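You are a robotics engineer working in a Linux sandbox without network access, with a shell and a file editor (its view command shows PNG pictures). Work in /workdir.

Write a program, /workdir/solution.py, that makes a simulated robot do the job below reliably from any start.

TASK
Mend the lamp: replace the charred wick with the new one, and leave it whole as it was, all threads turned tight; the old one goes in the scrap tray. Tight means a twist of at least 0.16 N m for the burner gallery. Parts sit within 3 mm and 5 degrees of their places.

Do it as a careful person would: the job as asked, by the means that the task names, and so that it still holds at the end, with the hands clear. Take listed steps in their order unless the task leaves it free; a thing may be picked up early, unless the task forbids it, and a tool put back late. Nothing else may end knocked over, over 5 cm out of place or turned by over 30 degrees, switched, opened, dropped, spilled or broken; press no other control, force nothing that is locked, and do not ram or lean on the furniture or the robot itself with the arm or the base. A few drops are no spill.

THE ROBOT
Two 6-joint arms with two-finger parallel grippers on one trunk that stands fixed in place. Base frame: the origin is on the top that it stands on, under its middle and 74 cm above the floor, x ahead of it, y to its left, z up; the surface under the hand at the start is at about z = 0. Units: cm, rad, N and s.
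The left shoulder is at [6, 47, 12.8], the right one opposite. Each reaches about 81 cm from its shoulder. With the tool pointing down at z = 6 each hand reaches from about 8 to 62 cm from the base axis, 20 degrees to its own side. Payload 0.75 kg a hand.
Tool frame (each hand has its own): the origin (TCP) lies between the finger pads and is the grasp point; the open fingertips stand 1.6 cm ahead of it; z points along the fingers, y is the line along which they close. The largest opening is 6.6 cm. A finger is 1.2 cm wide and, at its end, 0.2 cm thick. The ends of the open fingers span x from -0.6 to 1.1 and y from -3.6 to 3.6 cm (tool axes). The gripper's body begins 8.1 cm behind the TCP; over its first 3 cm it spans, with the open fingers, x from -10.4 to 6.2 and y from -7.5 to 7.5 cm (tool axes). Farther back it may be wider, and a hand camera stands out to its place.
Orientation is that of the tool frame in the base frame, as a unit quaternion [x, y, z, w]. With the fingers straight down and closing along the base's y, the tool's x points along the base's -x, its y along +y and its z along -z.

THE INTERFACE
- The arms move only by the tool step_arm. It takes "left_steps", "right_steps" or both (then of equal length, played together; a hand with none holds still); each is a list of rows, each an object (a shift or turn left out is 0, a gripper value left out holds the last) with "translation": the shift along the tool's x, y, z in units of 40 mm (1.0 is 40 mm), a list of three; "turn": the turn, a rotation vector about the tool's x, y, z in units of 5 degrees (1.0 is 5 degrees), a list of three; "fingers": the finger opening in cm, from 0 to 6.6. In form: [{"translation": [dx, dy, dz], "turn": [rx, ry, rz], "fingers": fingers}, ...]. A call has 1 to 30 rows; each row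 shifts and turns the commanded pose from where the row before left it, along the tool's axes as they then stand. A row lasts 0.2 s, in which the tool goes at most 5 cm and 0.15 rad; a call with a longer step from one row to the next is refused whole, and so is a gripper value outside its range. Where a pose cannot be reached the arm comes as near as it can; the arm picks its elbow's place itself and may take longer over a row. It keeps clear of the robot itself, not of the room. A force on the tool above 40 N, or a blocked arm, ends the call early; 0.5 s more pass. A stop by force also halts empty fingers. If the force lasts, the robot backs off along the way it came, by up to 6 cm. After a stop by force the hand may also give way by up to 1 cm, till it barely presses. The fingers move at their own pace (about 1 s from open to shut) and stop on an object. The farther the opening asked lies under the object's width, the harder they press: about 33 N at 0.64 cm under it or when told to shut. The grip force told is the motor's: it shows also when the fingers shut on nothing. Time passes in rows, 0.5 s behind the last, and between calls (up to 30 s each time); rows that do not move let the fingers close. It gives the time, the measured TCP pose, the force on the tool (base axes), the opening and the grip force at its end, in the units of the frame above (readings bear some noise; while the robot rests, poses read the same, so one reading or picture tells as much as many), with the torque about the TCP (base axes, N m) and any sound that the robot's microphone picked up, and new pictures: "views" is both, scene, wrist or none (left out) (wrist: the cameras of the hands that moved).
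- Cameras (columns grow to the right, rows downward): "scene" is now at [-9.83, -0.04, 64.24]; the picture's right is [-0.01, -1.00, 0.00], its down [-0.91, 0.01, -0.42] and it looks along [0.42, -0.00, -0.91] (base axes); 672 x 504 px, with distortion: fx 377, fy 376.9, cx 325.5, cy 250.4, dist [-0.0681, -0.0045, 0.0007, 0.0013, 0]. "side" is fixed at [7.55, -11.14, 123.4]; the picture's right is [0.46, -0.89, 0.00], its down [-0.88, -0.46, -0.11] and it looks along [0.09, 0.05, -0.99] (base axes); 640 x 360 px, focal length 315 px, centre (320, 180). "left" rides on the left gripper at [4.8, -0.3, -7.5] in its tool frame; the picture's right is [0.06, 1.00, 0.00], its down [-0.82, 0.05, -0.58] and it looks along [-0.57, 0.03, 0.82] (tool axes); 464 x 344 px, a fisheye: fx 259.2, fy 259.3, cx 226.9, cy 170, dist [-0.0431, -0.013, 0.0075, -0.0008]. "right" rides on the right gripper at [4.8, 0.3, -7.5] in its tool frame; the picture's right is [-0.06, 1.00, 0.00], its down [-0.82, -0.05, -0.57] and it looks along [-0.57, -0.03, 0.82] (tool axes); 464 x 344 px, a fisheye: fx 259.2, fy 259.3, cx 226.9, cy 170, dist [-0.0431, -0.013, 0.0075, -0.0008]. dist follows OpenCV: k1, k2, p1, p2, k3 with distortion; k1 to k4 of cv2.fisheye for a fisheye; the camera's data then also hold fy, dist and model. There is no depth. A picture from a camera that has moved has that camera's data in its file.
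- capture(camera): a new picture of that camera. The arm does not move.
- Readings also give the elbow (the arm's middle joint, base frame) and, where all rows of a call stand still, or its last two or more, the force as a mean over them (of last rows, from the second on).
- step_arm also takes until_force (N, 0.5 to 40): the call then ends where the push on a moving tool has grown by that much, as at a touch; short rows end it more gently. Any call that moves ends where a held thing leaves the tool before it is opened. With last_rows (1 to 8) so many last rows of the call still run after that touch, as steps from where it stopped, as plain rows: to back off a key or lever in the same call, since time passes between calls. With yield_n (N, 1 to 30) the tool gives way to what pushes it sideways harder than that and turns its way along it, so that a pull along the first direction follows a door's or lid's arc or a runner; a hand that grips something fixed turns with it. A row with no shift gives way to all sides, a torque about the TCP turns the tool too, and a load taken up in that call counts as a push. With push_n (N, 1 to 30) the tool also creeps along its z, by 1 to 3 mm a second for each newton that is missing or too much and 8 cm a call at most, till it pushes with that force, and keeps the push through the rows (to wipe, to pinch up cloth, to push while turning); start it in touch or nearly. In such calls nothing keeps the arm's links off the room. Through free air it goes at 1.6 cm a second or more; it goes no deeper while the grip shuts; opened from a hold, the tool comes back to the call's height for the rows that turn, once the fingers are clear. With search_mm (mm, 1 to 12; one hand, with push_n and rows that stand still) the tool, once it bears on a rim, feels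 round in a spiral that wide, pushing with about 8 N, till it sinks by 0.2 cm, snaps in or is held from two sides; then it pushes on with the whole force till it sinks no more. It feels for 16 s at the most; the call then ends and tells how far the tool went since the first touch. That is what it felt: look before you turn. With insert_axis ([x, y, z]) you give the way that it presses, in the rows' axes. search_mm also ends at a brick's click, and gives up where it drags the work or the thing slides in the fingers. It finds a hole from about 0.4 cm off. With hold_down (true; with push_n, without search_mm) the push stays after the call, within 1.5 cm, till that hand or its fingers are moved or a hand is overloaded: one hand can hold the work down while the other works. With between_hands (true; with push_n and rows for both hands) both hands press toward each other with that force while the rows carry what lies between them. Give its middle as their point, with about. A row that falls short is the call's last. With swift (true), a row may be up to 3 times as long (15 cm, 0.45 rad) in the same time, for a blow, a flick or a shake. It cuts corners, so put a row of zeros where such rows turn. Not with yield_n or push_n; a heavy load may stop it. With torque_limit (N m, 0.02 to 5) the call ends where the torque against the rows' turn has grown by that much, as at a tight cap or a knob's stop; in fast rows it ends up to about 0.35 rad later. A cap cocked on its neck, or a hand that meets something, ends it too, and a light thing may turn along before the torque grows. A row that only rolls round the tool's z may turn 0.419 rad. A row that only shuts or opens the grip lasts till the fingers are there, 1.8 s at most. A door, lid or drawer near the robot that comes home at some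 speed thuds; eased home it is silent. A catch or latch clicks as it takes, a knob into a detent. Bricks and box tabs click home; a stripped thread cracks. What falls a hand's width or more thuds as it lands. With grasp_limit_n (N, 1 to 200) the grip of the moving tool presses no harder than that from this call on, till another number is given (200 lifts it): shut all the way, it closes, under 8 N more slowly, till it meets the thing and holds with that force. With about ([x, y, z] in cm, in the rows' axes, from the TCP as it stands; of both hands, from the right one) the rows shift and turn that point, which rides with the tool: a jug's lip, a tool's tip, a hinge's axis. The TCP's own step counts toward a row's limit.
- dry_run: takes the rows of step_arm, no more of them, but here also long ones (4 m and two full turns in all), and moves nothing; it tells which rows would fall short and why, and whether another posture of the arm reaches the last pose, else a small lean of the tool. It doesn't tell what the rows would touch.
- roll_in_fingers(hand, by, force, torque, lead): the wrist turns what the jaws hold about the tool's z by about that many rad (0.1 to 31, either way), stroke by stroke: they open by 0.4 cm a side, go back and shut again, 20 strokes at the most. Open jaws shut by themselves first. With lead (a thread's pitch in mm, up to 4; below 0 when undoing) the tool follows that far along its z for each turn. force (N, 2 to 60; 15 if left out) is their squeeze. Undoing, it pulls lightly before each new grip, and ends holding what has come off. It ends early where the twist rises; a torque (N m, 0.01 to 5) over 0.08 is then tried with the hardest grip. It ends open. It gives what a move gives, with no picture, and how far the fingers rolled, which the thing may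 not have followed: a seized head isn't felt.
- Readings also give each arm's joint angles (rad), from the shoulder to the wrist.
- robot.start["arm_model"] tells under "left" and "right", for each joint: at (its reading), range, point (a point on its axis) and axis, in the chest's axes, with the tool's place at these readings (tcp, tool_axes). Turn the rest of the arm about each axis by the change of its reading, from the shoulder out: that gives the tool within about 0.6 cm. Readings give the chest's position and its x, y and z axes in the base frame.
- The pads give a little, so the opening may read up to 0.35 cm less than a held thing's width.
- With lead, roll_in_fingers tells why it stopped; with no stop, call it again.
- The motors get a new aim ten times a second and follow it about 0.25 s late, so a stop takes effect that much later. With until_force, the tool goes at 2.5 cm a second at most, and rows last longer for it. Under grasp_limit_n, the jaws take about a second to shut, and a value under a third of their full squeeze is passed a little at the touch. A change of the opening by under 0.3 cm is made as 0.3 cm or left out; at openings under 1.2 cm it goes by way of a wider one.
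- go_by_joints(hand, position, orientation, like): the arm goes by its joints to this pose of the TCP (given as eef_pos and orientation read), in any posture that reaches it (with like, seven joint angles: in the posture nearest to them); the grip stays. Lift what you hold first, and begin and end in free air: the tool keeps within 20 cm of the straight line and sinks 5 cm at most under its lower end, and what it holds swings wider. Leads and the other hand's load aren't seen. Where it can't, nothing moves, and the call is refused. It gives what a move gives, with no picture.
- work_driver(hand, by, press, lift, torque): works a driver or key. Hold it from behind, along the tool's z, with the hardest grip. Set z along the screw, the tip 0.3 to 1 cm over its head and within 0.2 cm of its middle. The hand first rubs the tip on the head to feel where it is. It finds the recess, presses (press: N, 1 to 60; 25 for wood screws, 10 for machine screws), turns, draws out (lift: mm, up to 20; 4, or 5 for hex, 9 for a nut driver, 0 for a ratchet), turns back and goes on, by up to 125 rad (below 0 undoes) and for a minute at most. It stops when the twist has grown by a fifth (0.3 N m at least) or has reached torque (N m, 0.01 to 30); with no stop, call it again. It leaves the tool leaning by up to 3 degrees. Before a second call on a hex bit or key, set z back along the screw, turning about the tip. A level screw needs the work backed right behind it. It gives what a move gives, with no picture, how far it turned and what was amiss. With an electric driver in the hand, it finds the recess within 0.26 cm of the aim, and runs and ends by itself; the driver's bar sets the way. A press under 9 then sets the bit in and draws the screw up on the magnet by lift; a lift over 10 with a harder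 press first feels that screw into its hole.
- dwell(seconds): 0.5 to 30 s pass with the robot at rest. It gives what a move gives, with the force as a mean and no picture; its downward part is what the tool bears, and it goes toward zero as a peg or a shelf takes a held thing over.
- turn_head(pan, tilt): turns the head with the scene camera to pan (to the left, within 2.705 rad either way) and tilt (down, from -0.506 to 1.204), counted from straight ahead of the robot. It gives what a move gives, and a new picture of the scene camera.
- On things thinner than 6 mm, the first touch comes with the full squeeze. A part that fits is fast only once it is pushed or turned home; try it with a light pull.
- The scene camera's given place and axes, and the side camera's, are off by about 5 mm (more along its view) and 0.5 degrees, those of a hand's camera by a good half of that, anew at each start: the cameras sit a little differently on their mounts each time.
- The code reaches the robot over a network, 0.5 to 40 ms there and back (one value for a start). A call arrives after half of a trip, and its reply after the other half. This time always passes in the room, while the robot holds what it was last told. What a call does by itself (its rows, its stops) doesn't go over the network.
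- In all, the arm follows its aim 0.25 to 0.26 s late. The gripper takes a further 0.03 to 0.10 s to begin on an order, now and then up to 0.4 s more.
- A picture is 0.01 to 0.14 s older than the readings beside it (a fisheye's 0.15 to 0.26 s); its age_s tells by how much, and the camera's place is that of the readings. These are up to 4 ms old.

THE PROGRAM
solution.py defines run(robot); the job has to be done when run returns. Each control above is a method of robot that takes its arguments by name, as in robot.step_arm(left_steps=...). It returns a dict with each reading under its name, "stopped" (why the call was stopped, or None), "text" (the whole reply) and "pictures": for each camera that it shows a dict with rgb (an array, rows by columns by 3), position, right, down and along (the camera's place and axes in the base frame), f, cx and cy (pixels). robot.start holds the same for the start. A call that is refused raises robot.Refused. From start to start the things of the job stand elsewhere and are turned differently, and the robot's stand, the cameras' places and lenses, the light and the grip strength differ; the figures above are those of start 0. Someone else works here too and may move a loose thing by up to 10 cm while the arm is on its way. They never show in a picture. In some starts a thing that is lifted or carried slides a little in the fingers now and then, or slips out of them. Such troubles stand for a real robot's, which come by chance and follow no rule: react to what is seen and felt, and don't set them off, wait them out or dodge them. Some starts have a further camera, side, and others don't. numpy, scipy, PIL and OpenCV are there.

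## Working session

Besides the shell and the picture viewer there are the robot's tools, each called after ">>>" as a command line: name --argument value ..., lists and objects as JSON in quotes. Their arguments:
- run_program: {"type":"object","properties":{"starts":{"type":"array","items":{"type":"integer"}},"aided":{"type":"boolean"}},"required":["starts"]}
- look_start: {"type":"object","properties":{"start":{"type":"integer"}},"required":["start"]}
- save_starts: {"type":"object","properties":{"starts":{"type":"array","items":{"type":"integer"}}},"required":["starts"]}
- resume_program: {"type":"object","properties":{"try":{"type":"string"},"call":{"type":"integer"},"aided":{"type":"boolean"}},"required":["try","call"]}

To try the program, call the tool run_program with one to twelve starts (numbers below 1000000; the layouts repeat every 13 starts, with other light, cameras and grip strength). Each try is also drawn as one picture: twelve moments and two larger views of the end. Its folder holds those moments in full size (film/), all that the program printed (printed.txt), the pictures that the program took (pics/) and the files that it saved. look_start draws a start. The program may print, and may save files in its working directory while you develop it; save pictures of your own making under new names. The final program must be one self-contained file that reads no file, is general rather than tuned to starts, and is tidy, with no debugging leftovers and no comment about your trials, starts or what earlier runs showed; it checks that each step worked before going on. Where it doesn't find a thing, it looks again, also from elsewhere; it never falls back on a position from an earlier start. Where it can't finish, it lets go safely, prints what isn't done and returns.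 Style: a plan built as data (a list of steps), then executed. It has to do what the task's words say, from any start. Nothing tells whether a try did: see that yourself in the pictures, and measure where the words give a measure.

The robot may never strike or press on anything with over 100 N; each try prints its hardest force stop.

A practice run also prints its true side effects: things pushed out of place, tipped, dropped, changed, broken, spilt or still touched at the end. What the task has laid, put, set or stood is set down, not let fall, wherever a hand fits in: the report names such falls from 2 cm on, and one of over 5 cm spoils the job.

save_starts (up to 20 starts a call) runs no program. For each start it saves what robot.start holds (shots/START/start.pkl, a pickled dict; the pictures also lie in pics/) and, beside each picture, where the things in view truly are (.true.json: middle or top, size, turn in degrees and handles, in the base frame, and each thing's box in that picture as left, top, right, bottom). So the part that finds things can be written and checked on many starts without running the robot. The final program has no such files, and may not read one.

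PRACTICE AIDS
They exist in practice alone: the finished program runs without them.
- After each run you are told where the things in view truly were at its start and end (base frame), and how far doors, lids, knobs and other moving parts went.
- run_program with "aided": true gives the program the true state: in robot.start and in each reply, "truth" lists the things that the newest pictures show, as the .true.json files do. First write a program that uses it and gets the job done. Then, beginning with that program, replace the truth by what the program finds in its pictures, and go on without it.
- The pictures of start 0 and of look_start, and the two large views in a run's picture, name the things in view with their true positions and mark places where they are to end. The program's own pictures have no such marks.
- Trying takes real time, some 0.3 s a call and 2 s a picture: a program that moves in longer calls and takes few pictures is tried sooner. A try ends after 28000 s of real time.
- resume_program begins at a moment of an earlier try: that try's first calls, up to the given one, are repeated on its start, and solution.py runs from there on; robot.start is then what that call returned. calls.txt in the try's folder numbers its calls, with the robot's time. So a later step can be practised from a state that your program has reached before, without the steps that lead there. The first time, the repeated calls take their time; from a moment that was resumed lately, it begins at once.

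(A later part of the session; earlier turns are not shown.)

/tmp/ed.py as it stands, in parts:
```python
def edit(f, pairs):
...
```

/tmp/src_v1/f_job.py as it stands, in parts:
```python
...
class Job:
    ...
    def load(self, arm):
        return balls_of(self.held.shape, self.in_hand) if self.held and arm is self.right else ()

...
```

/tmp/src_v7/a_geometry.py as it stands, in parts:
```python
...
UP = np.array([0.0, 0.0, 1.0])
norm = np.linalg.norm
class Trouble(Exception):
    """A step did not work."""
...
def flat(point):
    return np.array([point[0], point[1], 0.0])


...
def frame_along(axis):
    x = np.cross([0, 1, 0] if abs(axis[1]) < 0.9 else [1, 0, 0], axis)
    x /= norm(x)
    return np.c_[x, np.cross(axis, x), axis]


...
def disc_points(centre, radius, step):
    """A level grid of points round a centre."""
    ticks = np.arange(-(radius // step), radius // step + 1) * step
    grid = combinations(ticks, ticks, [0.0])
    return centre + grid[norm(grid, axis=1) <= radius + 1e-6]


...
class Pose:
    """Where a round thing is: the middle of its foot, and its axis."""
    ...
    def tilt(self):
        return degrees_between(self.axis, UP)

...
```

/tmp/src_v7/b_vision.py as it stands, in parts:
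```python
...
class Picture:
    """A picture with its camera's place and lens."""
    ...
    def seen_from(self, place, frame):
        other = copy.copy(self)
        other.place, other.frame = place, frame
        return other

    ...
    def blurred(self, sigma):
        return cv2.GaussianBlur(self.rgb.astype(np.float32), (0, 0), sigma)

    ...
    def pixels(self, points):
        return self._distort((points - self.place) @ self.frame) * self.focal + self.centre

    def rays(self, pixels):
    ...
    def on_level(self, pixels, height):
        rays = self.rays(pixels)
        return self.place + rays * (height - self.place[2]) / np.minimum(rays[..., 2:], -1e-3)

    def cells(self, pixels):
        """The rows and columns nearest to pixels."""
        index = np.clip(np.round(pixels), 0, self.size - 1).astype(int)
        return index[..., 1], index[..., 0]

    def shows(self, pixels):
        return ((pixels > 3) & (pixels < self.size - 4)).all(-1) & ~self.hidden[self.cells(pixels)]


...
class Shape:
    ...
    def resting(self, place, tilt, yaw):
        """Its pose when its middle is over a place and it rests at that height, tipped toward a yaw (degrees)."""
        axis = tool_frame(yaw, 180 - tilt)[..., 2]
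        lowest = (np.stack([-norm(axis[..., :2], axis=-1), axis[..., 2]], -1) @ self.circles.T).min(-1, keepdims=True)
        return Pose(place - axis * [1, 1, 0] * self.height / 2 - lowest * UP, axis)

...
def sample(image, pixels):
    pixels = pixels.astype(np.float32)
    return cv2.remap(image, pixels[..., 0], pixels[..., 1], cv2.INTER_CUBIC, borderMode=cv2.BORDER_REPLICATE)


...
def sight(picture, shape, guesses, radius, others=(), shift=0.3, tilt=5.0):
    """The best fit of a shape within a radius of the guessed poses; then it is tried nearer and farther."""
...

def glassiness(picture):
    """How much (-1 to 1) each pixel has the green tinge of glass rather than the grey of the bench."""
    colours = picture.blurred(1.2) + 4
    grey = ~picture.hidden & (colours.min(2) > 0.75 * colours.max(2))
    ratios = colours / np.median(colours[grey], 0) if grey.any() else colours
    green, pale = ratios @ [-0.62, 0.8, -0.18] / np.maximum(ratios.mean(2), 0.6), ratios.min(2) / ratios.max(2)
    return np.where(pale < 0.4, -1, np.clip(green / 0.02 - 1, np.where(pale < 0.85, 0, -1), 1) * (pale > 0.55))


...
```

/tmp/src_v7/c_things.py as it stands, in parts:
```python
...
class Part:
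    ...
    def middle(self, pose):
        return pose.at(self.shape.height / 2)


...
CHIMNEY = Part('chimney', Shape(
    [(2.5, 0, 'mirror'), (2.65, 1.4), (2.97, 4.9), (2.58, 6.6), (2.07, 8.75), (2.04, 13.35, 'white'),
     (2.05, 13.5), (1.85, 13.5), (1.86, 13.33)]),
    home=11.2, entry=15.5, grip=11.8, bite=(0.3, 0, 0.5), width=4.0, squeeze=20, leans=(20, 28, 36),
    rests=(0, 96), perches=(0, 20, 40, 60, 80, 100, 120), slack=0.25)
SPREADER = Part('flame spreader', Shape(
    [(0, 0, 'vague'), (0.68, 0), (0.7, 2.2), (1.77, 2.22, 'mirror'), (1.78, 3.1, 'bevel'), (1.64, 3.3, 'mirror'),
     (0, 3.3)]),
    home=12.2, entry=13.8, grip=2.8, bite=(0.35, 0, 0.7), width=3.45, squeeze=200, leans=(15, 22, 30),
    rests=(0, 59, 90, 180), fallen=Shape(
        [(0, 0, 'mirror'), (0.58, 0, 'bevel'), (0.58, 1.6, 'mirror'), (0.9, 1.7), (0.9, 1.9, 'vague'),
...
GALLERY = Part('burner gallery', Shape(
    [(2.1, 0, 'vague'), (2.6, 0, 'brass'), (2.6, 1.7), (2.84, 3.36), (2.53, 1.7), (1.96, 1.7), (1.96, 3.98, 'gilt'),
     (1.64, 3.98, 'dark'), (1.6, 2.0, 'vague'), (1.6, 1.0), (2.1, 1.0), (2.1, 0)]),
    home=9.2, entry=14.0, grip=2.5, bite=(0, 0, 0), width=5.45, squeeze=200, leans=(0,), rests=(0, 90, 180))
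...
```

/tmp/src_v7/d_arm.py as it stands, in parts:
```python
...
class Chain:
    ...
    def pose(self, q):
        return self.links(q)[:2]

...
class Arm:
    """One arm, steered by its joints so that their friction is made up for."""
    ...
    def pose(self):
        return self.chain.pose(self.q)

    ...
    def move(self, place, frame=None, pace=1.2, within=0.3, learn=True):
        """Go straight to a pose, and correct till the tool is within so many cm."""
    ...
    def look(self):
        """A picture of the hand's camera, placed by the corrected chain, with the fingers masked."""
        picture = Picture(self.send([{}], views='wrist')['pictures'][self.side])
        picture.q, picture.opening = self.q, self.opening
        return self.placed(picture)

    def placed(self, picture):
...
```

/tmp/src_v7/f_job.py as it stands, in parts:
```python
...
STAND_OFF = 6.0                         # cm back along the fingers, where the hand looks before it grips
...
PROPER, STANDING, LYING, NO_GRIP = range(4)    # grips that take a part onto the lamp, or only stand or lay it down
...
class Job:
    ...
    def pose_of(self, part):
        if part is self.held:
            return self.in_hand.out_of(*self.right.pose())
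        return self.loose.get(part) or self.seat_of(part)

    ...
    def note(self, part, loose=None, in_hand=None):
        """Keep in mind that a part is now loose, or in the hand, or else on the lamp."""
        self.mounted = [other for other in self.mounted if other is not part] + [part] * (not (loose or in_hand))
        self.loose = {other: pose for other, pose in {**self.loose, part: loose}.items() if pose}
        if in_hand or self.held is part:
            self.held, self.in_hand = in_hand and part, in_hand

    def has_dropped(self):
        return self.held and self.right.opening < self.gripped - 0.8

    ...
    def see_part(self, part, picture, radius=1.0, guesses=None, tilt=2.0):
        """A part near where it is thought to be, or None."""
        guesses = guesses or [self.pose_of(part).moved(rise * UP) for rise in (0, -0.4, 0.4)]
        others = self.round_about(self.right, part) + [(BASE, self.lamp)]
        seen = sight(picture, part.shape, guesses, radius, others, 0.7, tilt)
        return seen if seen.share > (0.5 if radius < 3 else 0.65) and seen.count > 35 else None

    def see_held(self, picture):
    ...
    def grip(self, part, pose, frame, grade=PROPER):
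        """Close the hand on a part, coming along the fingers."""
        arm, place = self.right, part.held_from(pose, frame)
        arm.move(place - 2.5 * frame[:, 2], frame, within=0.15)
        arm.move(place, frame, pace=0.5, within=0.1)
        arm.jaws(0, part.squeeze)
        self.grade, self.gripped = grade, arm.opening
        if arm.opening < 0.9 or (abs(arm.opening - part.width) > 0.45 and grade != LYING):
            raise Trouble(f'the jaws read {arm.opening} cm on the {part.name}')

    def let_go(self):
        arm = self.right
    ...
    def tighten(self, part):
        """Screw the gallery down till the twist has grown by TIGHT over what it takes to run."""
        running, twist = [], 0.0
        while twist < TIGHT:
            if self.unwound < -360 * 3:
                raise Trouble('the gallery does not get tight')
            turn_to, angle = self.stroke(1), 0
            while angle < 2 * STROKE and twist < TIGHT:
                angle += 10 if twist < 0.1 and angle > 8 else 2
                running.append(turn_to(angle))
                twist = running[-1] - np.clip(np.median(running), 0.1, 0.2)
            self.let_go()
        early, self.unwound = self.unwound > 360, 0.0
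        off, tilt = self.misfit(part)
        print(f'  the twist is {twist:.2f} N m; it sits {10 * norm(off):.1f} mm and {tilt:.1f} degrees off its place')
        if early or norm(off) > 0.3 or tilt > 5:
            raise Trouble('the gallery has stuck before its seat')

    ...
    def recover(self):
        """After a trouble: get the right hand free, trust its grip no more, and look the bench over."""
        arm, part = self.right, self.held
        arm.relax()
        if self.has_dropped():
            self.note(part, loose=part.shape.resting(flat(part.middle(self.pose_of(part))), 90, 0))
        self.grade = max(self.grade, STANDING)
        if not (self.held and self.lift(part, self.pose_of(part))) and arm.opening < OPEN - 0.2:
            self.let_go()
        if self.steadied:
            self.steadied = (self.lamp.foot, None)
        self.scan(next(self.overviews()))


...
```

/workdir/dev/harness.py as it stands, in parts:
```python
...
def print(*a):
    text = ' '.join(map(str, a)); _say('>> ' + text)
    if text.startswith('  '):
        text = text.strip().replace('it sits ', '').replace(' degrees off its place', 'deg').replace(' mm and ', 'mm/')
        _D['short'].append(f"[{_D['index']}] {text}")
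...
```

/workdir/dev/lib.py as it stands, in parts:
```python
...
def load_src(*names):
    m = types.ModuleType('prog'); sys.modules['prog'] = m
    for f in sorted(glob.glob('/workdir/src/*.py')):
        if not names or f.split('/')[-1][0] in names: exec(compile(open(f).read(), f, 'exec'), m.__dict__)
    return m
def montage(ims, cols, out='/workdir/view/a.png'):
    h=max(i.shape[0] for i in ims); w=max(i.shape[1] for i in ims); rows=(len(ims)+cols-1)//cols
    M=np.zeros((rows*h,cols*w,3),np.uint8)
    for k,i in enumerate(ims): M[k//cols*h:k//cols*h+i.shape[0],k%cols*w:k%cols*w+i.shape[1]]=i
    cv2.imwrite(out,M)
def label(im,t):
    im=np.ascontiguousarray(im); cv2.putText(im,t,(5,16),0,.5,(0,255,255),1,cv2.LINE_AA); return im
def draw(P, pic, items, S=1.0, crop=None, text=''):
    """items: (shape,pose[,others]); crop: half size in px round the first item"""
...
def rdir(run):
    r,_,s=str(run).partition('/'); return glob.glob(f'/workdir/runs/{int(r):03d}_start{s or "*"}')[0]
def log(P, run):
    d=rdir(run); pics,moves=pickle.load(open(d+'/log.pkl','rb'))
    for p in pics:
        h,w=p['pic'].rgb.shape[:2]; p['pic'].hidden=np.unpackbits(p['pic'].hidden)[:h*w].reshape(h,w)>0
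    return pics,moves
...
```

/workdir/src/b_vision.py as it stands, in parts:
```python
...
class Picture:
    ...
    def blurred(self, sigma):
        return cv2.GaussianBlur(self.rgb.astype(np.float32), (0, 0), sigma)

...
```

View /workdir/view/a.png

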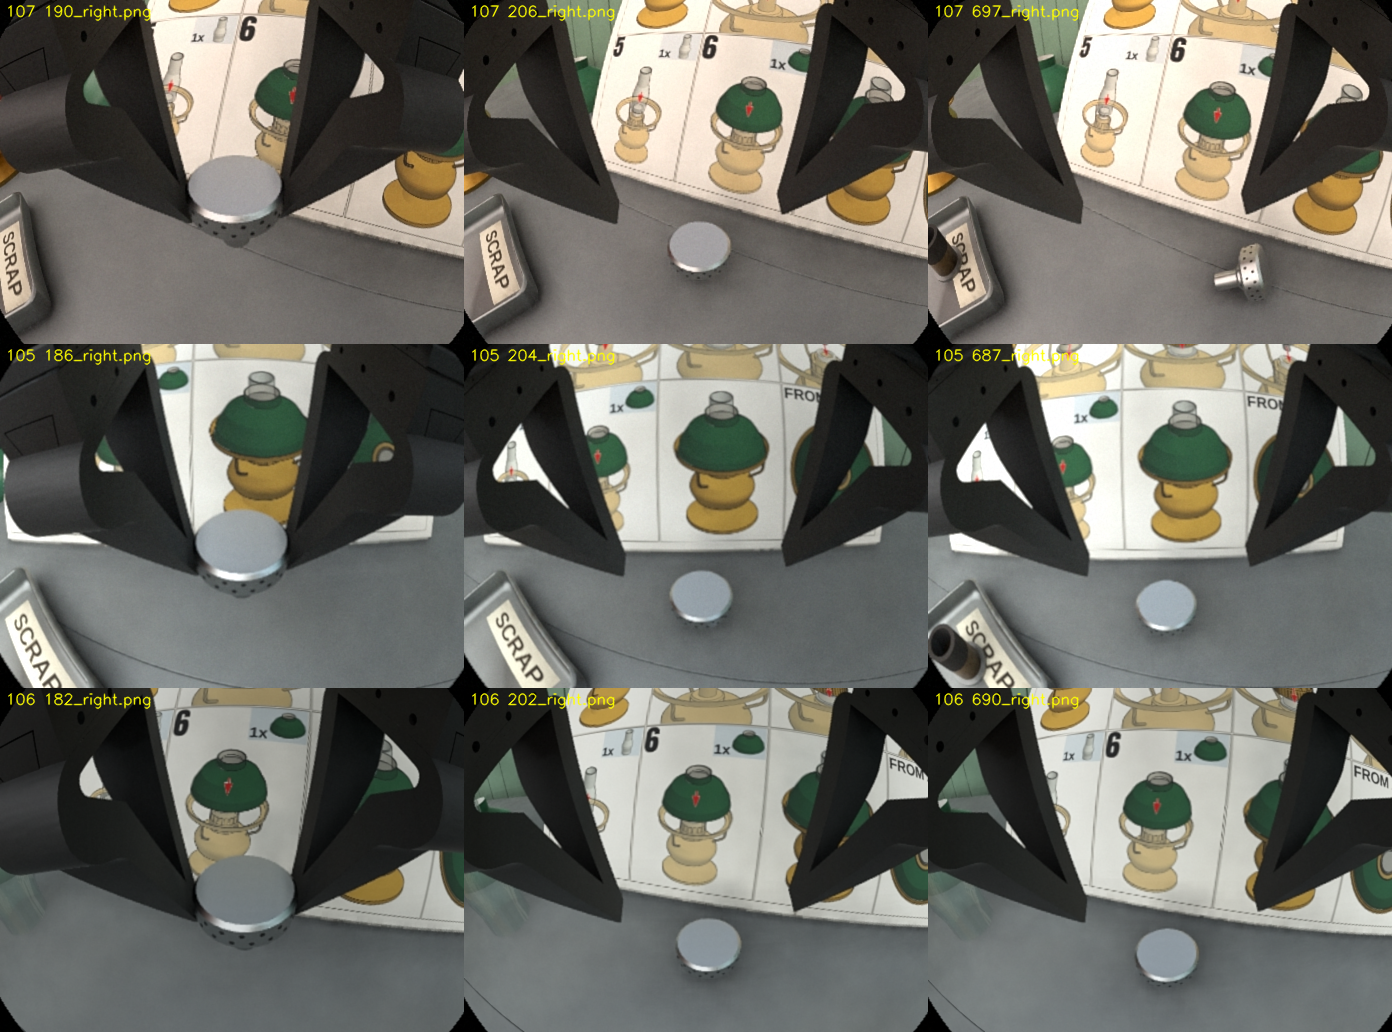

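```bash
cd /workdir/dev; python - <<'EOF'
from lib import *
ims=[]
def get(r,k):
    d=rdir(r); f=glob.glob(f'{d}/pics/{k:03d}_*.png')[0]; im=cv2.imread(f)
    im=im[::-1,::-1].copy() if 'right' in f.split('/')[-1] else im[60:404,190:654].copy()
    return label(im,r+' '+f.split('/')[-1])
for r,ks in (('55/107',(187,338,379)),('55/105',(366,703,705)),('55/106',(367,701,703))):
    ims+=[get(r,k) for k in ks]
montage(ims,3)
EOF
ls ../runs/055_start107/film
```

```text
00_0s.png
01_53s.png
02_110s.png
03_171s.png
04_264s.png
05_402s.png
06_555s.png
07_668s.png
08_824s.png
09_1014s.png
10_1232s.png
11_1401s.png
```

View /workdir/view/a.png

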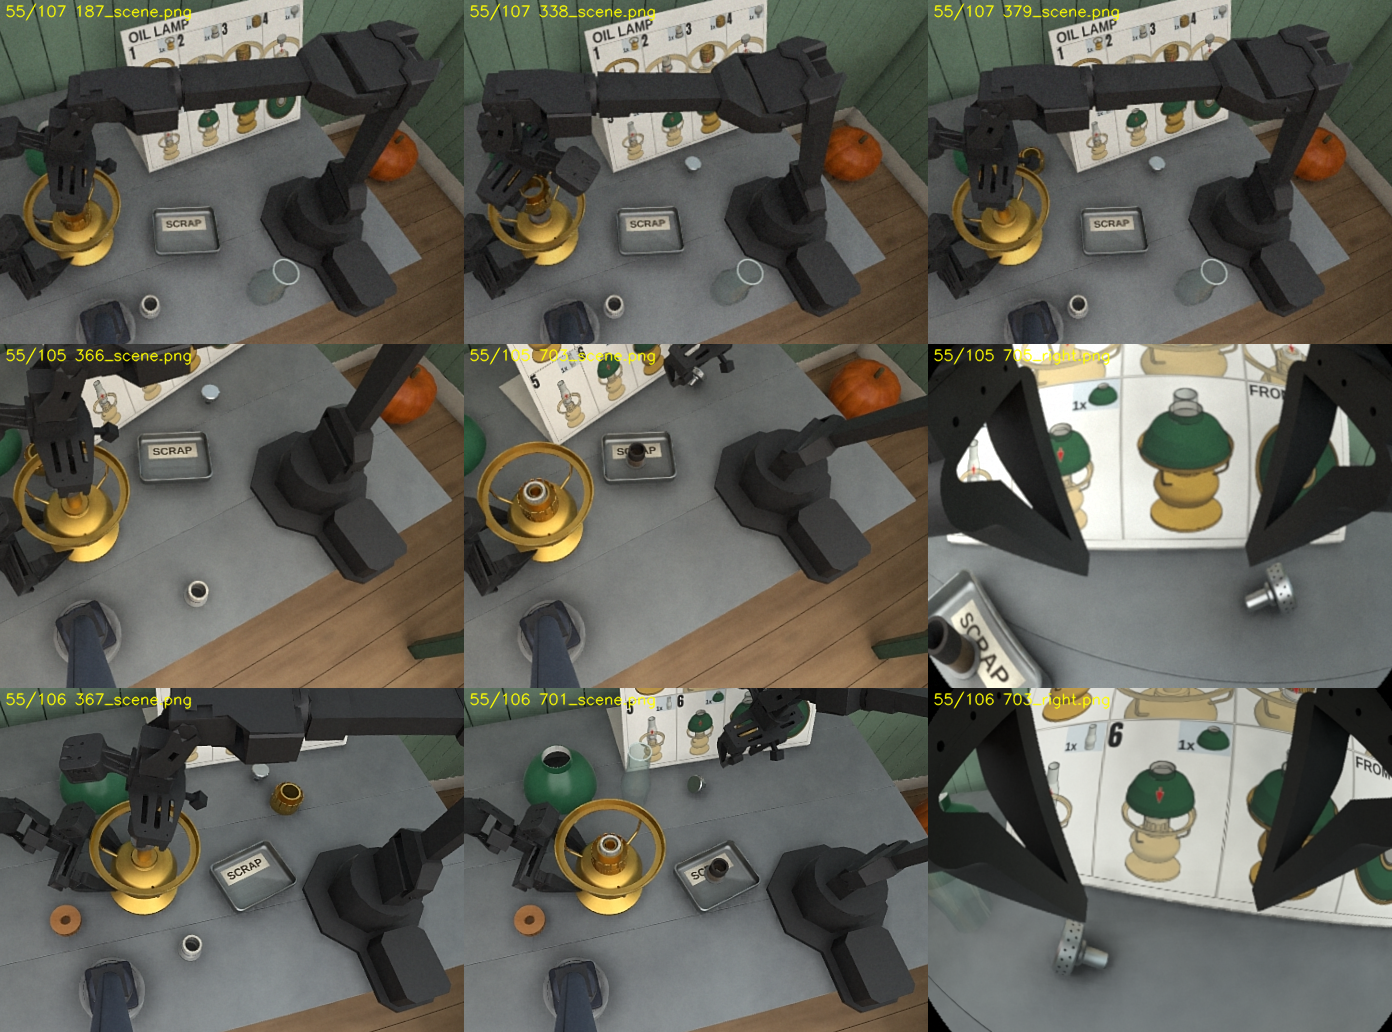

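```bash
cd /workdir; cat runs/055_start105/pics/687_right.json; echo; cat runs/055_start107/pics/697_right.json | head -c 600; echo; python - <<'EOF'
L=[l.split() for l in open('/workdir/runs/055_start105/calls.txt')]
for l in L[635:668]: print(*l[:4],end=' | ')
EOF
```

```text
{"position": [22.13, -42.09, 16.04], "right": [-0.1892, 0.9813, 0.036], "down": [0.5948, 0.0854, 0.7993], "along": [0.7812, 0.1727, -0.5999], "f": 259.2, "cx": 226.9, "cy": 170.0, "fy": 259.3, "dist": [-0.0431, -0.013, 0.0075, -0.0008], "model": "fisheye", "age_s": 0.22}
{"position": [17.32, -39.92, 15.5], "right": [-0.4955, 0.8685, -0.014], "down": [0.5443, 0.323, 0.7743], "along": [0.677, 0.376, -0.6328], "f": 259.2, "cx": 226.9, "cy": 170.0, "fy": 259.3, "dist": [-0.0431, -0.013, 0.0075, -0.0008], "model": "fisheye", "age_s": 0.172}
636 1137.3 s step_arm | 637 1138.5 s step_arm | 638 1139.6 s step_arm | 639 1140.7 s step_arm | 640 1141.9 s step_arm | 641 1143.4 s step_arm | 642 1144.4 s step_arm | 643 1145.5 s step_arm | 644 1146.7 s step_arm | 645 1148.2 s step_arm | 646 1149.2 s step_arm | 647 1151.1 s step_arm | 648 1152.7 s step_arm | 649 1152.7 s capture | 650 1155.5 s step_arm | 651 1156.3 s step_arm | 652 1159.0 s step_arm | 653 1161.2 s step_arm | 654 1162.3 s step_arm | 655 1163.5 s step_arm | 656 1164.6 s step_arm | 657 1165.8 s step_arm | 658 1167.5 s step_arm | 659 1173.2 s step_arm | 660 1174.4 s go_by_joints | 661 1180.9 s step_arm | 662 1184.9 s step_arm | 663 1186.8 s step_arm | 664 1187.6 s step_arm | 665 1194.2 s step_arm | 666 1195.5 s step_arm | 667 1196.3 s step_arm | 668 1203.0 s step_arm | 
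```

```bash
cd /workdir; sed -n 626,641p runs/055_start105/calls.txt | tr '\n' '|'; cat > solution.py <<'EOF'
def run(robot):
    for _ in range(6):
        r = robot.step_arm(right_steps=[{}], views='wrist')
        t = [x for x in r.get('truth') or [] if x['name'] == 'flame spreader']
        print(r['t'], r['right_eef_pos'], t and (t[0]['centre'], t[0]['tilt']))
EOF
```

```text
626 1113.6 s step_arm|627 1114.5 s step_arm|628 1116.5 s step_arm|629 1118.0 s step_arm|630 1118.8 s step_arm|631 1125.8 s step_arm|632 1131.3 s step_arm|633 1132.1 s step_arm|634 1134.0 s step_arm|635 1135.2 s step_arm|636 1137.3 s step_arm|637 1138.5 s step_arm|638 1139.6 s step_arm|639 1140.7 s step_arm|640 1141.9 s step_arm|641 1143.4 s step_arm|
```

>>> resume_program --try "055_start105" --call 633 --aided true

```text
start 105: the program ran to its end; ended at 1137 s after 6 calls; force stops 0; side effects: ol font is still touched; picture: runs/056_start105/film.png
truly, at the start (base frame, cm): lamp base middle [17.1, -6.9, 7.0], turned -99.0 degrees; new wick middle [-2.1, -18.0, 1.8], turned -76.0 degrees; lamp chimney middle [17.1, -6.9, 17.9], turned -99.0 degrees; lamp shade middle [17.1, -6.9, 17.3], turned -99.0 degrees; flame spreader middle [17.1, -6.9, 13.9], turned -99.0 degrees; scrap top [21.6, -27.3, 0.4], turned -114.0 degrees; leaflet middle [45.0, -33.7, 13.3], turned -78.0 degrees; scrap tray middle [21.6, -27.3, 1.1], turned -114.0 degrees
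truly, at the end (base frame, cm): lamp base middle [17.1, -6.8, 7.0], turned -99.0 degrees; new wick middle [17.1, -6.7, 12.2], turned -106.0 degrees; lamp chimney middle [29.1, 7.9, 6.8], turned -106.0 degrees; lamp shade middle [41.2, 3.2, 4.1], turned -119.0 degrees; burner gallery middle [17.1, -6.8, 11.2], turned -122.0 degrees; flame spreader middle [30.3, -40.3, 1.7], turned -159.0 degrees; charred wick middle [21.7, -27.0, 2.2], turned -122.0 degrees; scrap top [21.6, -27.3, 0.4], turned -114.0 degrees; leaflet middle [45.0, -33.7, 13.3], turned -78.0 degrees; scrap tray middle [21.6, -27.3, 1.1], turned -114.0 degrees; wooden holder middle [-4.5, 21.2, 0.8], turned -98.0 degrees
1132.8 [28.87, -40.6, 10.36] ([30.3, -40.3, 1.7], 0)
1133.6 [28.86, -40.61, 10.35] ([30.3, -40.3, 1.7], 0)
1134.3 [28.86, -40.61, 10.35] ([30.3, -40.3, 1.7], 0)
1135.1 [28.85, -40.62, 10.34] ([30.3, -40.3, 1.7], 0)
1135.9 [28.84, -40.62, 10.34] ([30.3, -40.3, 1.7], 0)
1136.6 [28.84, -40.62, 10.33] ([30.3, -40.3, 1.7], 0)
```

>>> resume_program --try "055_start105" --call 634 --aided true

```text
start 105: the program ran to its end; ended at 1139 s after 6 calls; force stops 0; side effects: ol font is still touched; picture: runs/057_start105/film.png
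truly, at the start (base frame, cm): lamp base middle [17.1, -6.9, 7.0], turned -99.0 degrees; new wick middle [-2.1, -18.0, 1.8], turned -76.0 degrees; lamp chimney middle [17.1, -6.9, 17.9], turned -99.0 degrees; lamp shade middle [17.1, -6.9, 17.3], turned -99.0 degrees; flame spreader middle [17.1, -6.9, 13.9], turned -99.0 degrees; scrap top [21.6, -27.3, 0.4], turned -114.0 degrees; leaflet middle [45.0, -33.7, 13.3], turned -78.0 degrees; scrap tray middle [21.6, -27.3, 1.1], turned -114.0 degrees
truly, at the end (base frame, cm): lamp base middle [17.1, -6.8, 7.0], turned -99.0 degrees; new wick middle [17.1, -6.7, 12.2], turned -106.0 degrees; lamp chimney middle [29.1, 7.9, 6.8], turned -106.0 degrees; lamp shade middle [41.2, 3.2, 4.1], turned -119.0 degrees; burner gallery middle [17.1, -6.8, 11.2], turned -122.0 degrees; flame spreader middle [32.4, -47.0, 1.3], turned -162.0 degrees; charred wick middle [21.7, -27.0, 2.2], turned -122.0 degrees; scrap top [21.6, -27.3, 0.4], turned -114.0 degrees; leaflet middle [45.0, -33.7, 13.3], turned -78.0 degrees; scrap tray middle [21.6, -27.3, 1.1], turned -114.0 degrees; wooden holder middle [-4.5, 21.2, 0.8], turned -98.0 degrees
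1134.7 [29.53, -40.36, 6.3] ([32.4, -47.0, 1.3], 59)
1135.5 [29.53, -40.36, 6.29] ([32.4, -47.0, 1.3], 59)
1136.2 [29.52, -40.36, 6.29] ([32.4, -47.0, 1.3], 59)
1137.0 [29.52, -40.36, 6.28] ([32.4, -47.0, 1.3], 59)
1137.8 [29.51, -40.36, 6.28] ([32.4, -47.0, 1.3], 59)
1138.5 [29.5, -40.36, 6.27] ([32.4, -47.0, 1.3], 59)
```

```bash
cd /workdir/dev; cat > t26.py <<'EOF'
from lib import *
P=load_src()
def pic(run,k,opening):
    d=rdir(run); f=glob.glob(f'{d}/pics/{k:03d}_*.png')[0]; j=json.load(open(f[:-4]+'.json')); j['rgb']=cv2.imread(f)[...,::-1].copy(); p=P.Picture(j)
    st=pickle.load(open('/workdir/shots/0/start.pkl','rb')); R=type('R',(),dict(start=st)); arm=P.Arm(R,'right'); p.q=arm.q; p.opening=opening; arm.placed(p); return p
if __name__=='__main__':
  ims=[]
  for run,k,px,h,op in (('55/107',697,(310,272),1.6,6.6),('55/107',699,(320,265),1.6,6.6),('55/105',705,(345,255),1.6,6.6),('55/106',703,(150,270),1.6,6.6),('55/107',206,(236,250),3,6.6),('55/107',706,(235,200),None,3.4)):
    p=pic(run,k,op); px=p.size-1-np.array(px)
    g=P.flat(p.on_level(px,h)) if h else p.place+p.rays(px)*10.2-2.8*P.UP
    for rad in (2,12) if h else (0.8,):
        s=P.sight(p,P.SPREADER.shape,[P.Pose(g+r*P.UP,P.UP) for r in (0,-.4,.4)],rad,(),0.7,2 if h else 4); print(run,k,rad,s.foot,s.tilt().round(),s.count,round(s.share,2))
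    ims.append(draw(P,p,[(P.SPREADER.shape,s)],1,None,f'{run} {k}'))
  montage(ims,3)
EOF
python t26.py; cat > t27.py <<'EOF'
from lib import *
P=load_src()
for s in (58,61,62,63,64,65,66,69,70,72):
    pics,moves=log(P,f'53/{s}')
    ms=[m for m in moves if m['step'].startswith('screw') and m['side']=='right' and m['w']<6 and not m['learn']]
    print(s,' '.join(f"{np.degrees(m['aim'][5]-m['q0'][5]):.0f}:{m['T'][2]:.2f}" for m in ms[-10:]), len(ms))
EOF
python t27.py
```

```text
55/107 697 2 [ 24.94 -40.35  -0.55] 2.0 73 0.65
55/107 697 12 [ 24.94 -40.35  -0.55] 2.0 73 0.65
55/107 699 2 [ 25.07 -40.29  -0.2 ] 1.0 71 0.62
55/107 699 12 [ 25.07 -40.29  -0.2 ] 1.0 71 0.62
55/105 705 2 [ 31.59 -46.48  -0.9 ] 1.0 56 0.62
55/105 705 12 [ 31.59 -46.48  -0.9 ] 1.0 56 0.62
55/106 703 2 [ 34.01 -31.85  -0.48] 1.0 61 0.64
55/106 703 12 [ 34.01 -31.85  -0.48] 1.0 61 0.64
55/107 206 2 [ 24.39 -36.11  -0.14] 1.0 91 0.86
55/107 206 12 [ 24.39 -36.11  -0.14] 1.0 91 0.86
55/107 706 0.8 [ 27.91 -37.85   1.08] 4.0 68 0.72
58 10:0.17 10:0.16 10:0.14 10:0.20 10:0.15 11:0.02 10:0.20 10:0.34 3:0.45 0:0.05 130
61 3:0.32 3:0.34 3:0.39 3:0.41 3:0.44 3:0.43 3:0.46 3:0.47 3:0.68 0:0.08 138
62 10:0.26 2:0.33 2:0.27 2:0.30 2:0.30 2:0.37 2:0.42 2:0.39 3:0.45 0:0.05 136
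63 11:0.34 3:0.32 3:0.36 3:0.37 3:0.37 3:0.41 3:0.39 3:0.39 3:0.66 0:0.05 136
64 10:0.35 3:0.31 2:0.37 2:0.43 2:0.40 2:0.45 3:0.45 3:0.39 2:0.51 0:-0.01 135
65 11:0.25 2:0.30 3:0.23 3:0.35 3:0.39 3:0.40 3:0.40 3:0.41 3:0.46 0:0.05 136
66 10:0.17 10:0.25 10:0.34 2:0.34 3:0.42 3:0.43 2:0.43 3:0.45 2:0.48 0:0.16 133
69 10:0.28 2:0.28 2:0.26 10:0.44 3:0.44 3:0.47 3:0.46 3:0.46 3:0.62 0:-0.02 137
70 3:0.25 2:0.28 2:0.31 3:0.33 3:0.41 3:0.29 2:0.37 3:0.40 3:0.45 0:-0.01 137
72 10:0.20 10:0.22 11:0.34 3:0.33 2:0.41 2:0.39 3:0.42 2:0.40 3:0.46 0:0.13 133
```

View /workdir/view/a.png

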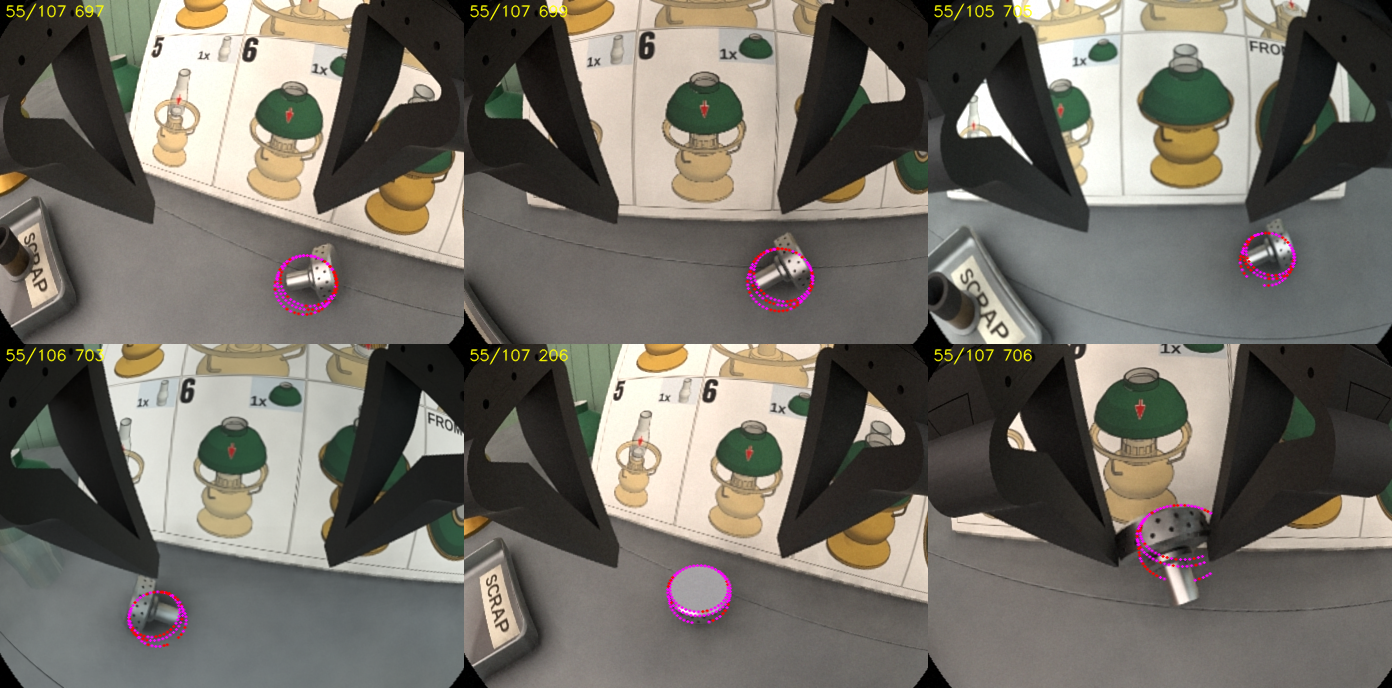

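```bash
cd /workdir/dev; cat > t28.py <<'EOF'
from t26 import *
def rough(p,s):
    pts=s.foot+P.disc_points(3.3*P.UP,1.25,0.25)@P.frame_along(s.axis).T; px=p.pixels(pts)
    v=P.sample(p.blurred(1.0),px[None])[0].mean(1)[p.shows(px)]
    return v.std()/(v.mean()+20) if len(v)>5 else np.nan
for run,k,px,h,op in (('55/107',697,(310,272),1.6,6.6),('55/107',699,(320,265),1.6,6.6),('55/105',705,(345,255),1.6,6.6),('55/106',703,(150,270),1.6,6.6),('55/107',206,(236,250),3,6.6),('55/107',706,(235,200),None,3.4)):
    p=pic(run,k,op); px=p.size-1-np.array(px); g=P.flat(p.on_level(px,h)) if h else p.place+p.rays(px)*10.2-2.8*P.UP
    s=P.sight(p,P.SPREADER.shape,[P.Pose(g+r*P.UP,P.UP) for r in (0,-.4,.4)],2,(),0.7,2 if h else 4); print(run,k,round(s.share,2),round(rough(p,s),3))
R=[]
for d in sorted(glob.glob('/workdir/runs/0[45]*/log.pkl')):
    run=d.split('/')[-2]; run=f"{int(run[:3])}/{run.split('start')[1]}"
    try: pics,_=log(P,run)
    except Exception as e: continue
    for i,q in enumerate(pics):
        for n,whole,s,place,frame in q['fits']:
            t=q['truth'].get(n)
            if n=='flame spreader' and hasattr(s,'share') and t: R.append((round(rough(q['pic'].seen_from(place,frame),s),3),round(s.share,2),t['tilt'],run,i,q['held'] and 'H'))
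good=[r for r in R if r[2]<12 and r[1]>0.6]; print(len(good),np.nanmedian([r[0] for r in good]),sorted(good,reverse=True)[:8]); print('low',sorted(good,key=lambda r:r[1])[:8]); print('bad',[r for r in R if r not in good])
EOF
python t28.py 2>&1 | sed 's/np.float32//g'
```

```text
55/107 697 0.65 0.429
55/107 699 0.62 0.466
55/105 705 0.62 0.449
55/106 703 0.64 0.306
55/107 206 0.86 0.005
55/107 706 0.71 0.296
237 0.03 [((0.241), 0.67, 0, '42/11', 2, 'H'), ((0.19), 0.95, 1, '53/66', 25, 'H'), ((0.129), 0.87, 0, '53/66', 26, None), ((0.11), 0.89, 0, '44/31', 57, None), ((0.106), 0.91, 0, '53/58', 57, None), ((0.104), 0.94, 0, '44/26', 59, None), ((0.1), 0.98, 0, '44/31', 56, 'H'), ((0.099), 0.97, 1, '53/58', 56, 'H')]
low [((0.241), 0.67, 0, '42/11', 2, 'H'), ((0.007), 0.8, 0, '44/21', 26, None), ((0.006), 0.81, 0, '43/11', 5, None), ((0.008), 0.81, 0, '44/21', 55, None), ((0.032), 0.82, 0, '53/65', 57, 'H'), ((0.029), 0.82, 4, '53/72', 68, 'H'), ((0.057), 0.83, 1, '44/21', 57, 'H'), ((0.007), 0.83, 0, '44/24', 55, None)]
bad [((0.137), 0.0, 0, '42/11', 2, 'H'), ((0.242), 0.54, 180, '50/41', 69, None), ((0.226), 0.65, 180, '50/41', 69, None), ((0.21), 0.63, 180, '50/41', 70, None), ((0.283), 0.67, 180, '50/41', 71, None), ((0.286), 0.7, 59, '50/42', 82, None), ((0.261), 0.7, 59, '50/42', 84, None), ((0.272), 0.71, 59, '50/42', 86, None), ((0.308), 0.49, 59, '50/45', 47, None)]
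```

```bash
cd /workdir/dev; cat > t29.py <<'EOF'
from lib import *
import collections
P=load_src(); R=collections.defaultdict(list)
names={'lamp shade':P.SHADE,'lamp chimney':P.CHIMNEY,'burner gallery':P.GALLERY,'charred wick':P.OLD_WICK,'new wick':P.NEW_WICK}
for d in sorted(glob.glob('/workdir/runs/0[45]*/log.pkl')):
    run=d.split('/')[-2]; run=f"{int(run[:3])}/{run.split('start')[1]}"
    try: pics,_=log(P,run)
    except Exception as e: continue
    done=collections.Counter()
    for i,q in enumerate(pics):
        if q['side']!='right': continue
        for n,part in names.items():
            t=q['truth'].get(n)
            if not t or t['tilt']<30 or q['held']==part.name or t['centre'][2]>9 or done[n]>=3: continue
            pic=q['pic']; c=np.array(t['centre']); px=pic.pixels(c)
            if np.linalg.norm(c-pic.place)>24 or not pic.shows(px): continue
            s=P.sight(pic,part.shape,[P.Pose(P.flat(c)+r*P.UP,P.UP) for r in (0,-.4,.4)],4,(),0.7,2); done[n]+=1
            R[n].append((round(s.share,2),s.count,t['tilt'],run,i))
for n in R: print(n,len(R[n]),sorted(R[n],reverse=True)[:7])
EOF
timeout 560 python t29.py
```

```text
new wick 3 [(0.45, 30, 97, '43/11', 17), (0.41, 51, 97, '43/11', 4), (0.41, 32, 97, '43/11', 3)]
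burner gallery 3 [(0.55, 53, 180, '43/11', 17), (0.45, 81, 180, '43/11', 16), (0.4, 55, 180, '43/11', 15)]
charred wick 9 [(0.53, 42, 180, '50/49', 54), (0.52, 50, 97, '46/11', 60), (0.51, 48, 97, '46/11', 61), (0.47, 48, 97, '46/11', 59), (0.46, 51, 180, '50/49', 52), (0.43, 50, 97, '46/1', 58), (0.43, 49, 97, '46/1', 57)]
lamp chimney 4 [(0.56, 85, 96, '46/9', 36), (0.55, 51, 96, '46/9', 45), (0.5, 74, 96, '46/9', 47), (0.45, 86, 96, '46/8', 46)]
lamp shade 3 [(0.19, 24, 129, '50/50', 23), (0.17, 27, 129, '50/50', 20), (0.17, 26, 129, '50/50', 54)]
```

```bash
cd /workdir; cat > /tmp/e4.py <<'EOF'
import sys; sys.path.insert(0,'/workdir/dev')
from ed import edit
edit('b_vision.py', [
("def glassiness(picture):", '''def unevenness(picture, pose, radius, height):
    """How much the brightness varies over a disc on a pose's axis, as a share of its mean."""
    pixels = picture.pixels(pose.foot + disc_points(height * UP, radius, radius / 5) @ frame_along(pose.axis).T)
    light = picture.blurred(1.0).mean(2)[picture.cells(pixels[picture.shows(pixels)])]
    return light.std() / (light.mean() + 20) if len(light) else 0.0


def glassiness(picture):'''),
])
edit('f_job.py', [
("""        return seen if seen.share > (0.5 if radius < 3 else 0.65) and seen.count > 35 else None
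""", """        if part is SPREADER:                     # its top is blank, unlike any side of it
            seen.share -= unevenness(picture, seen, 0.7 * part.shape.radius, part.shape.height)
        least = 0.5 if part is CHIMNEY and part is self.held else 0.62
        return seen if seen.share > least and seen.count > 35 else None
"""),
("""    def has_dropped(self):""", '''    def lose(self, part):
        """Keep in mind that a part has fallen somewhere near where it was."""
        self.note(part, loose=part.shape.resting(flat(part.middle(self.pose_of(part))), 90, 0))

    def has_dropped(self):'''),
("""            self.note(part, loose=part.shape.resting(flat(part.middle(self.pose_of(part))), 90, 0))
        self.grade""", """            self.lose(part)
        self.grade"""),
("""        arm.move(place - 2.5 * frame[:, 2], frame, within=0.15)
        arm.move(place, frame, pace=0.5, within=0.1)
""", """        arm.move(place - 2.5 * frame[:, 2], frame, within=0.15)
        if part in self.loose and grade == PROPER and not self.see_part(part, arm.look()):
            arm.move(place - STAND_OFF * frame[:, 2], frame)
            raise Trouble(f'the {part.name} is no longer before the fingers')
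        arm.move(place, frame, pace=0.5, within=0.1)
"""),
("""        if arm.opening < 0.9 or (abs(arm.opening - part.width) > 0.45 and grade != LYING):
""", """        if arm.opening < 0.9 or (abs(arm.opening - part.width) > 0.45 and grade != LYING):
            if part in self.mounted and part is not GALLERY:
                self.lose(part)
"""),
("""                angle += 10 if twist < 0.1 and angle > 8 else 2
""", """                angle += 2 if twist > 0.1 or angle < 10 else 5 if self.unwound < 360 else 10
"""),
])
EOF
python /tmp/e4.py; grep -n "unwound" dev/mock.py | head -3; python - <<'EOF'
import sys; sys.path.insert(0,'/workdir/dev')
from lib import *
P=load_src()
import re
for s in (58,61,62,63,64,65,66,69,70,72):
    pics,moves=log(P,f'53/{s}')
    ms=[m for m in moves if m['step'].startswith('screw') and m['side']=='right' and m['w']<6 and not m['learn']]
    print(s, round(sum(np.degrees(m['q'][5]-m['q0'][5]) for m in ms)), end=' | ')
EOF
```

```text
23:    S['rows']+=len(path)+4.5; self.q=self.order=path[-1].copy(); self.force=np.array([0,0,20.]); self.torque=np.array([0,0,.15+(S['job'].unwound<0)*.4])
58 1090 | 61 1098 | 62 1095 | 63 1094 | 64 1084 | 65 1078 | 66 1081 | 69 1112 | 70 1097 | 72 1080 | 
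```

```bash
cd /workdir && cat dev/mk.sh && dev/mk.sh final && wc -l solution.py && awk 'length>120' solution.py | head; diff -r /tmp/src_v7 src
```

```text
#!/bin/bash
# usage: [EXTRA=file] mk.sh [final | RESUME-path|- [LAST [VERBOSE]]]
cd /workdir
if [ "$1" = final ]; then cat src/*.py > solution.py; exit; fi
R=None; [ -n "$1" ] && [ "$1" != - ] && R="'/workdir/runs/$1'"
{ cat src/*.py; echo; echo "RESUME, LAST, VERBOSE = $R, ${2:-None}, ${3:-0}"; cat dev/harness.py; [ -n "$EXTRA" ] && cat $EXTRA; } > solution.py
python -c "import ast;ast.parse(open('solution.py').read())"
1866 solution.py
diff -r /tmp/src_v7/b_vision.py src/b_vision.py
328a329,335
> def unevenness(picture, pose, radius, height):
>     """How much the brightness varies over a disc on a pose's axis, as a share of its mean."""
>     pixels = picture.pixels(pose.foot + disc_points(height * UP, radius, radius / 5) @ frame_along(pose.axis).T)
>     light = picture.blurred(1.0).mean(2)[picture.cells(pixels[picture.shows(pixels)])]
>     return light.std() / (light.mean() + 20) if len(light) else 0.0
> 
> 
diff -r /tmp/src_v7/f_job.py src/f_job.py
51a52,55
>     def lose(self, part):
>         """Keep in mind that a part has fallen somewhere near where it was."""
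>         self.note(part, loose=part.shape.resting(flat(part.middle(self.pose_of(part))), 90, 0))
> 
126c130,133
<         return seen if seen.share > (0.5 if radius < 3 else 0.65) and seen.count > 35 else None
---
>         if part is SPREADER:                     # its top is blank, unlike any side of it
>             seen.share -= unevenness(picture, seen, 0.7 * part.shape.radius, part.shape.height)
>         least = 0.5 if part is CHIMNEY and part is self.held else 0.62
>         return seen if seen.share > least and seen.count > 35 else None
401a409,411
>         if part in self.loose and grade == PROPER and not self.see_part(part, arm.look()):
>             arm.move(place - STAND_OFF * frame[:, 2], frame)
>             raise Trouble(f'the {part.name} is no longer before the fingers')
405a416,417
>             if part in self.mounted and part is not GALLERY:
>                 self.lose(part)
690c702
<                 angle += 10 if twist < 0.1 and angle > 8 else 2
---
>                 angle += 2 if twist > 0.1 or angle < 10 else 5 if self.unwound < 360 else 10
710c722
<             self.note(part, loose=part.shape.resting(flat(part.middle(self.pose_of(part))), 90, 0))
---
>             self.lose(part)
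```

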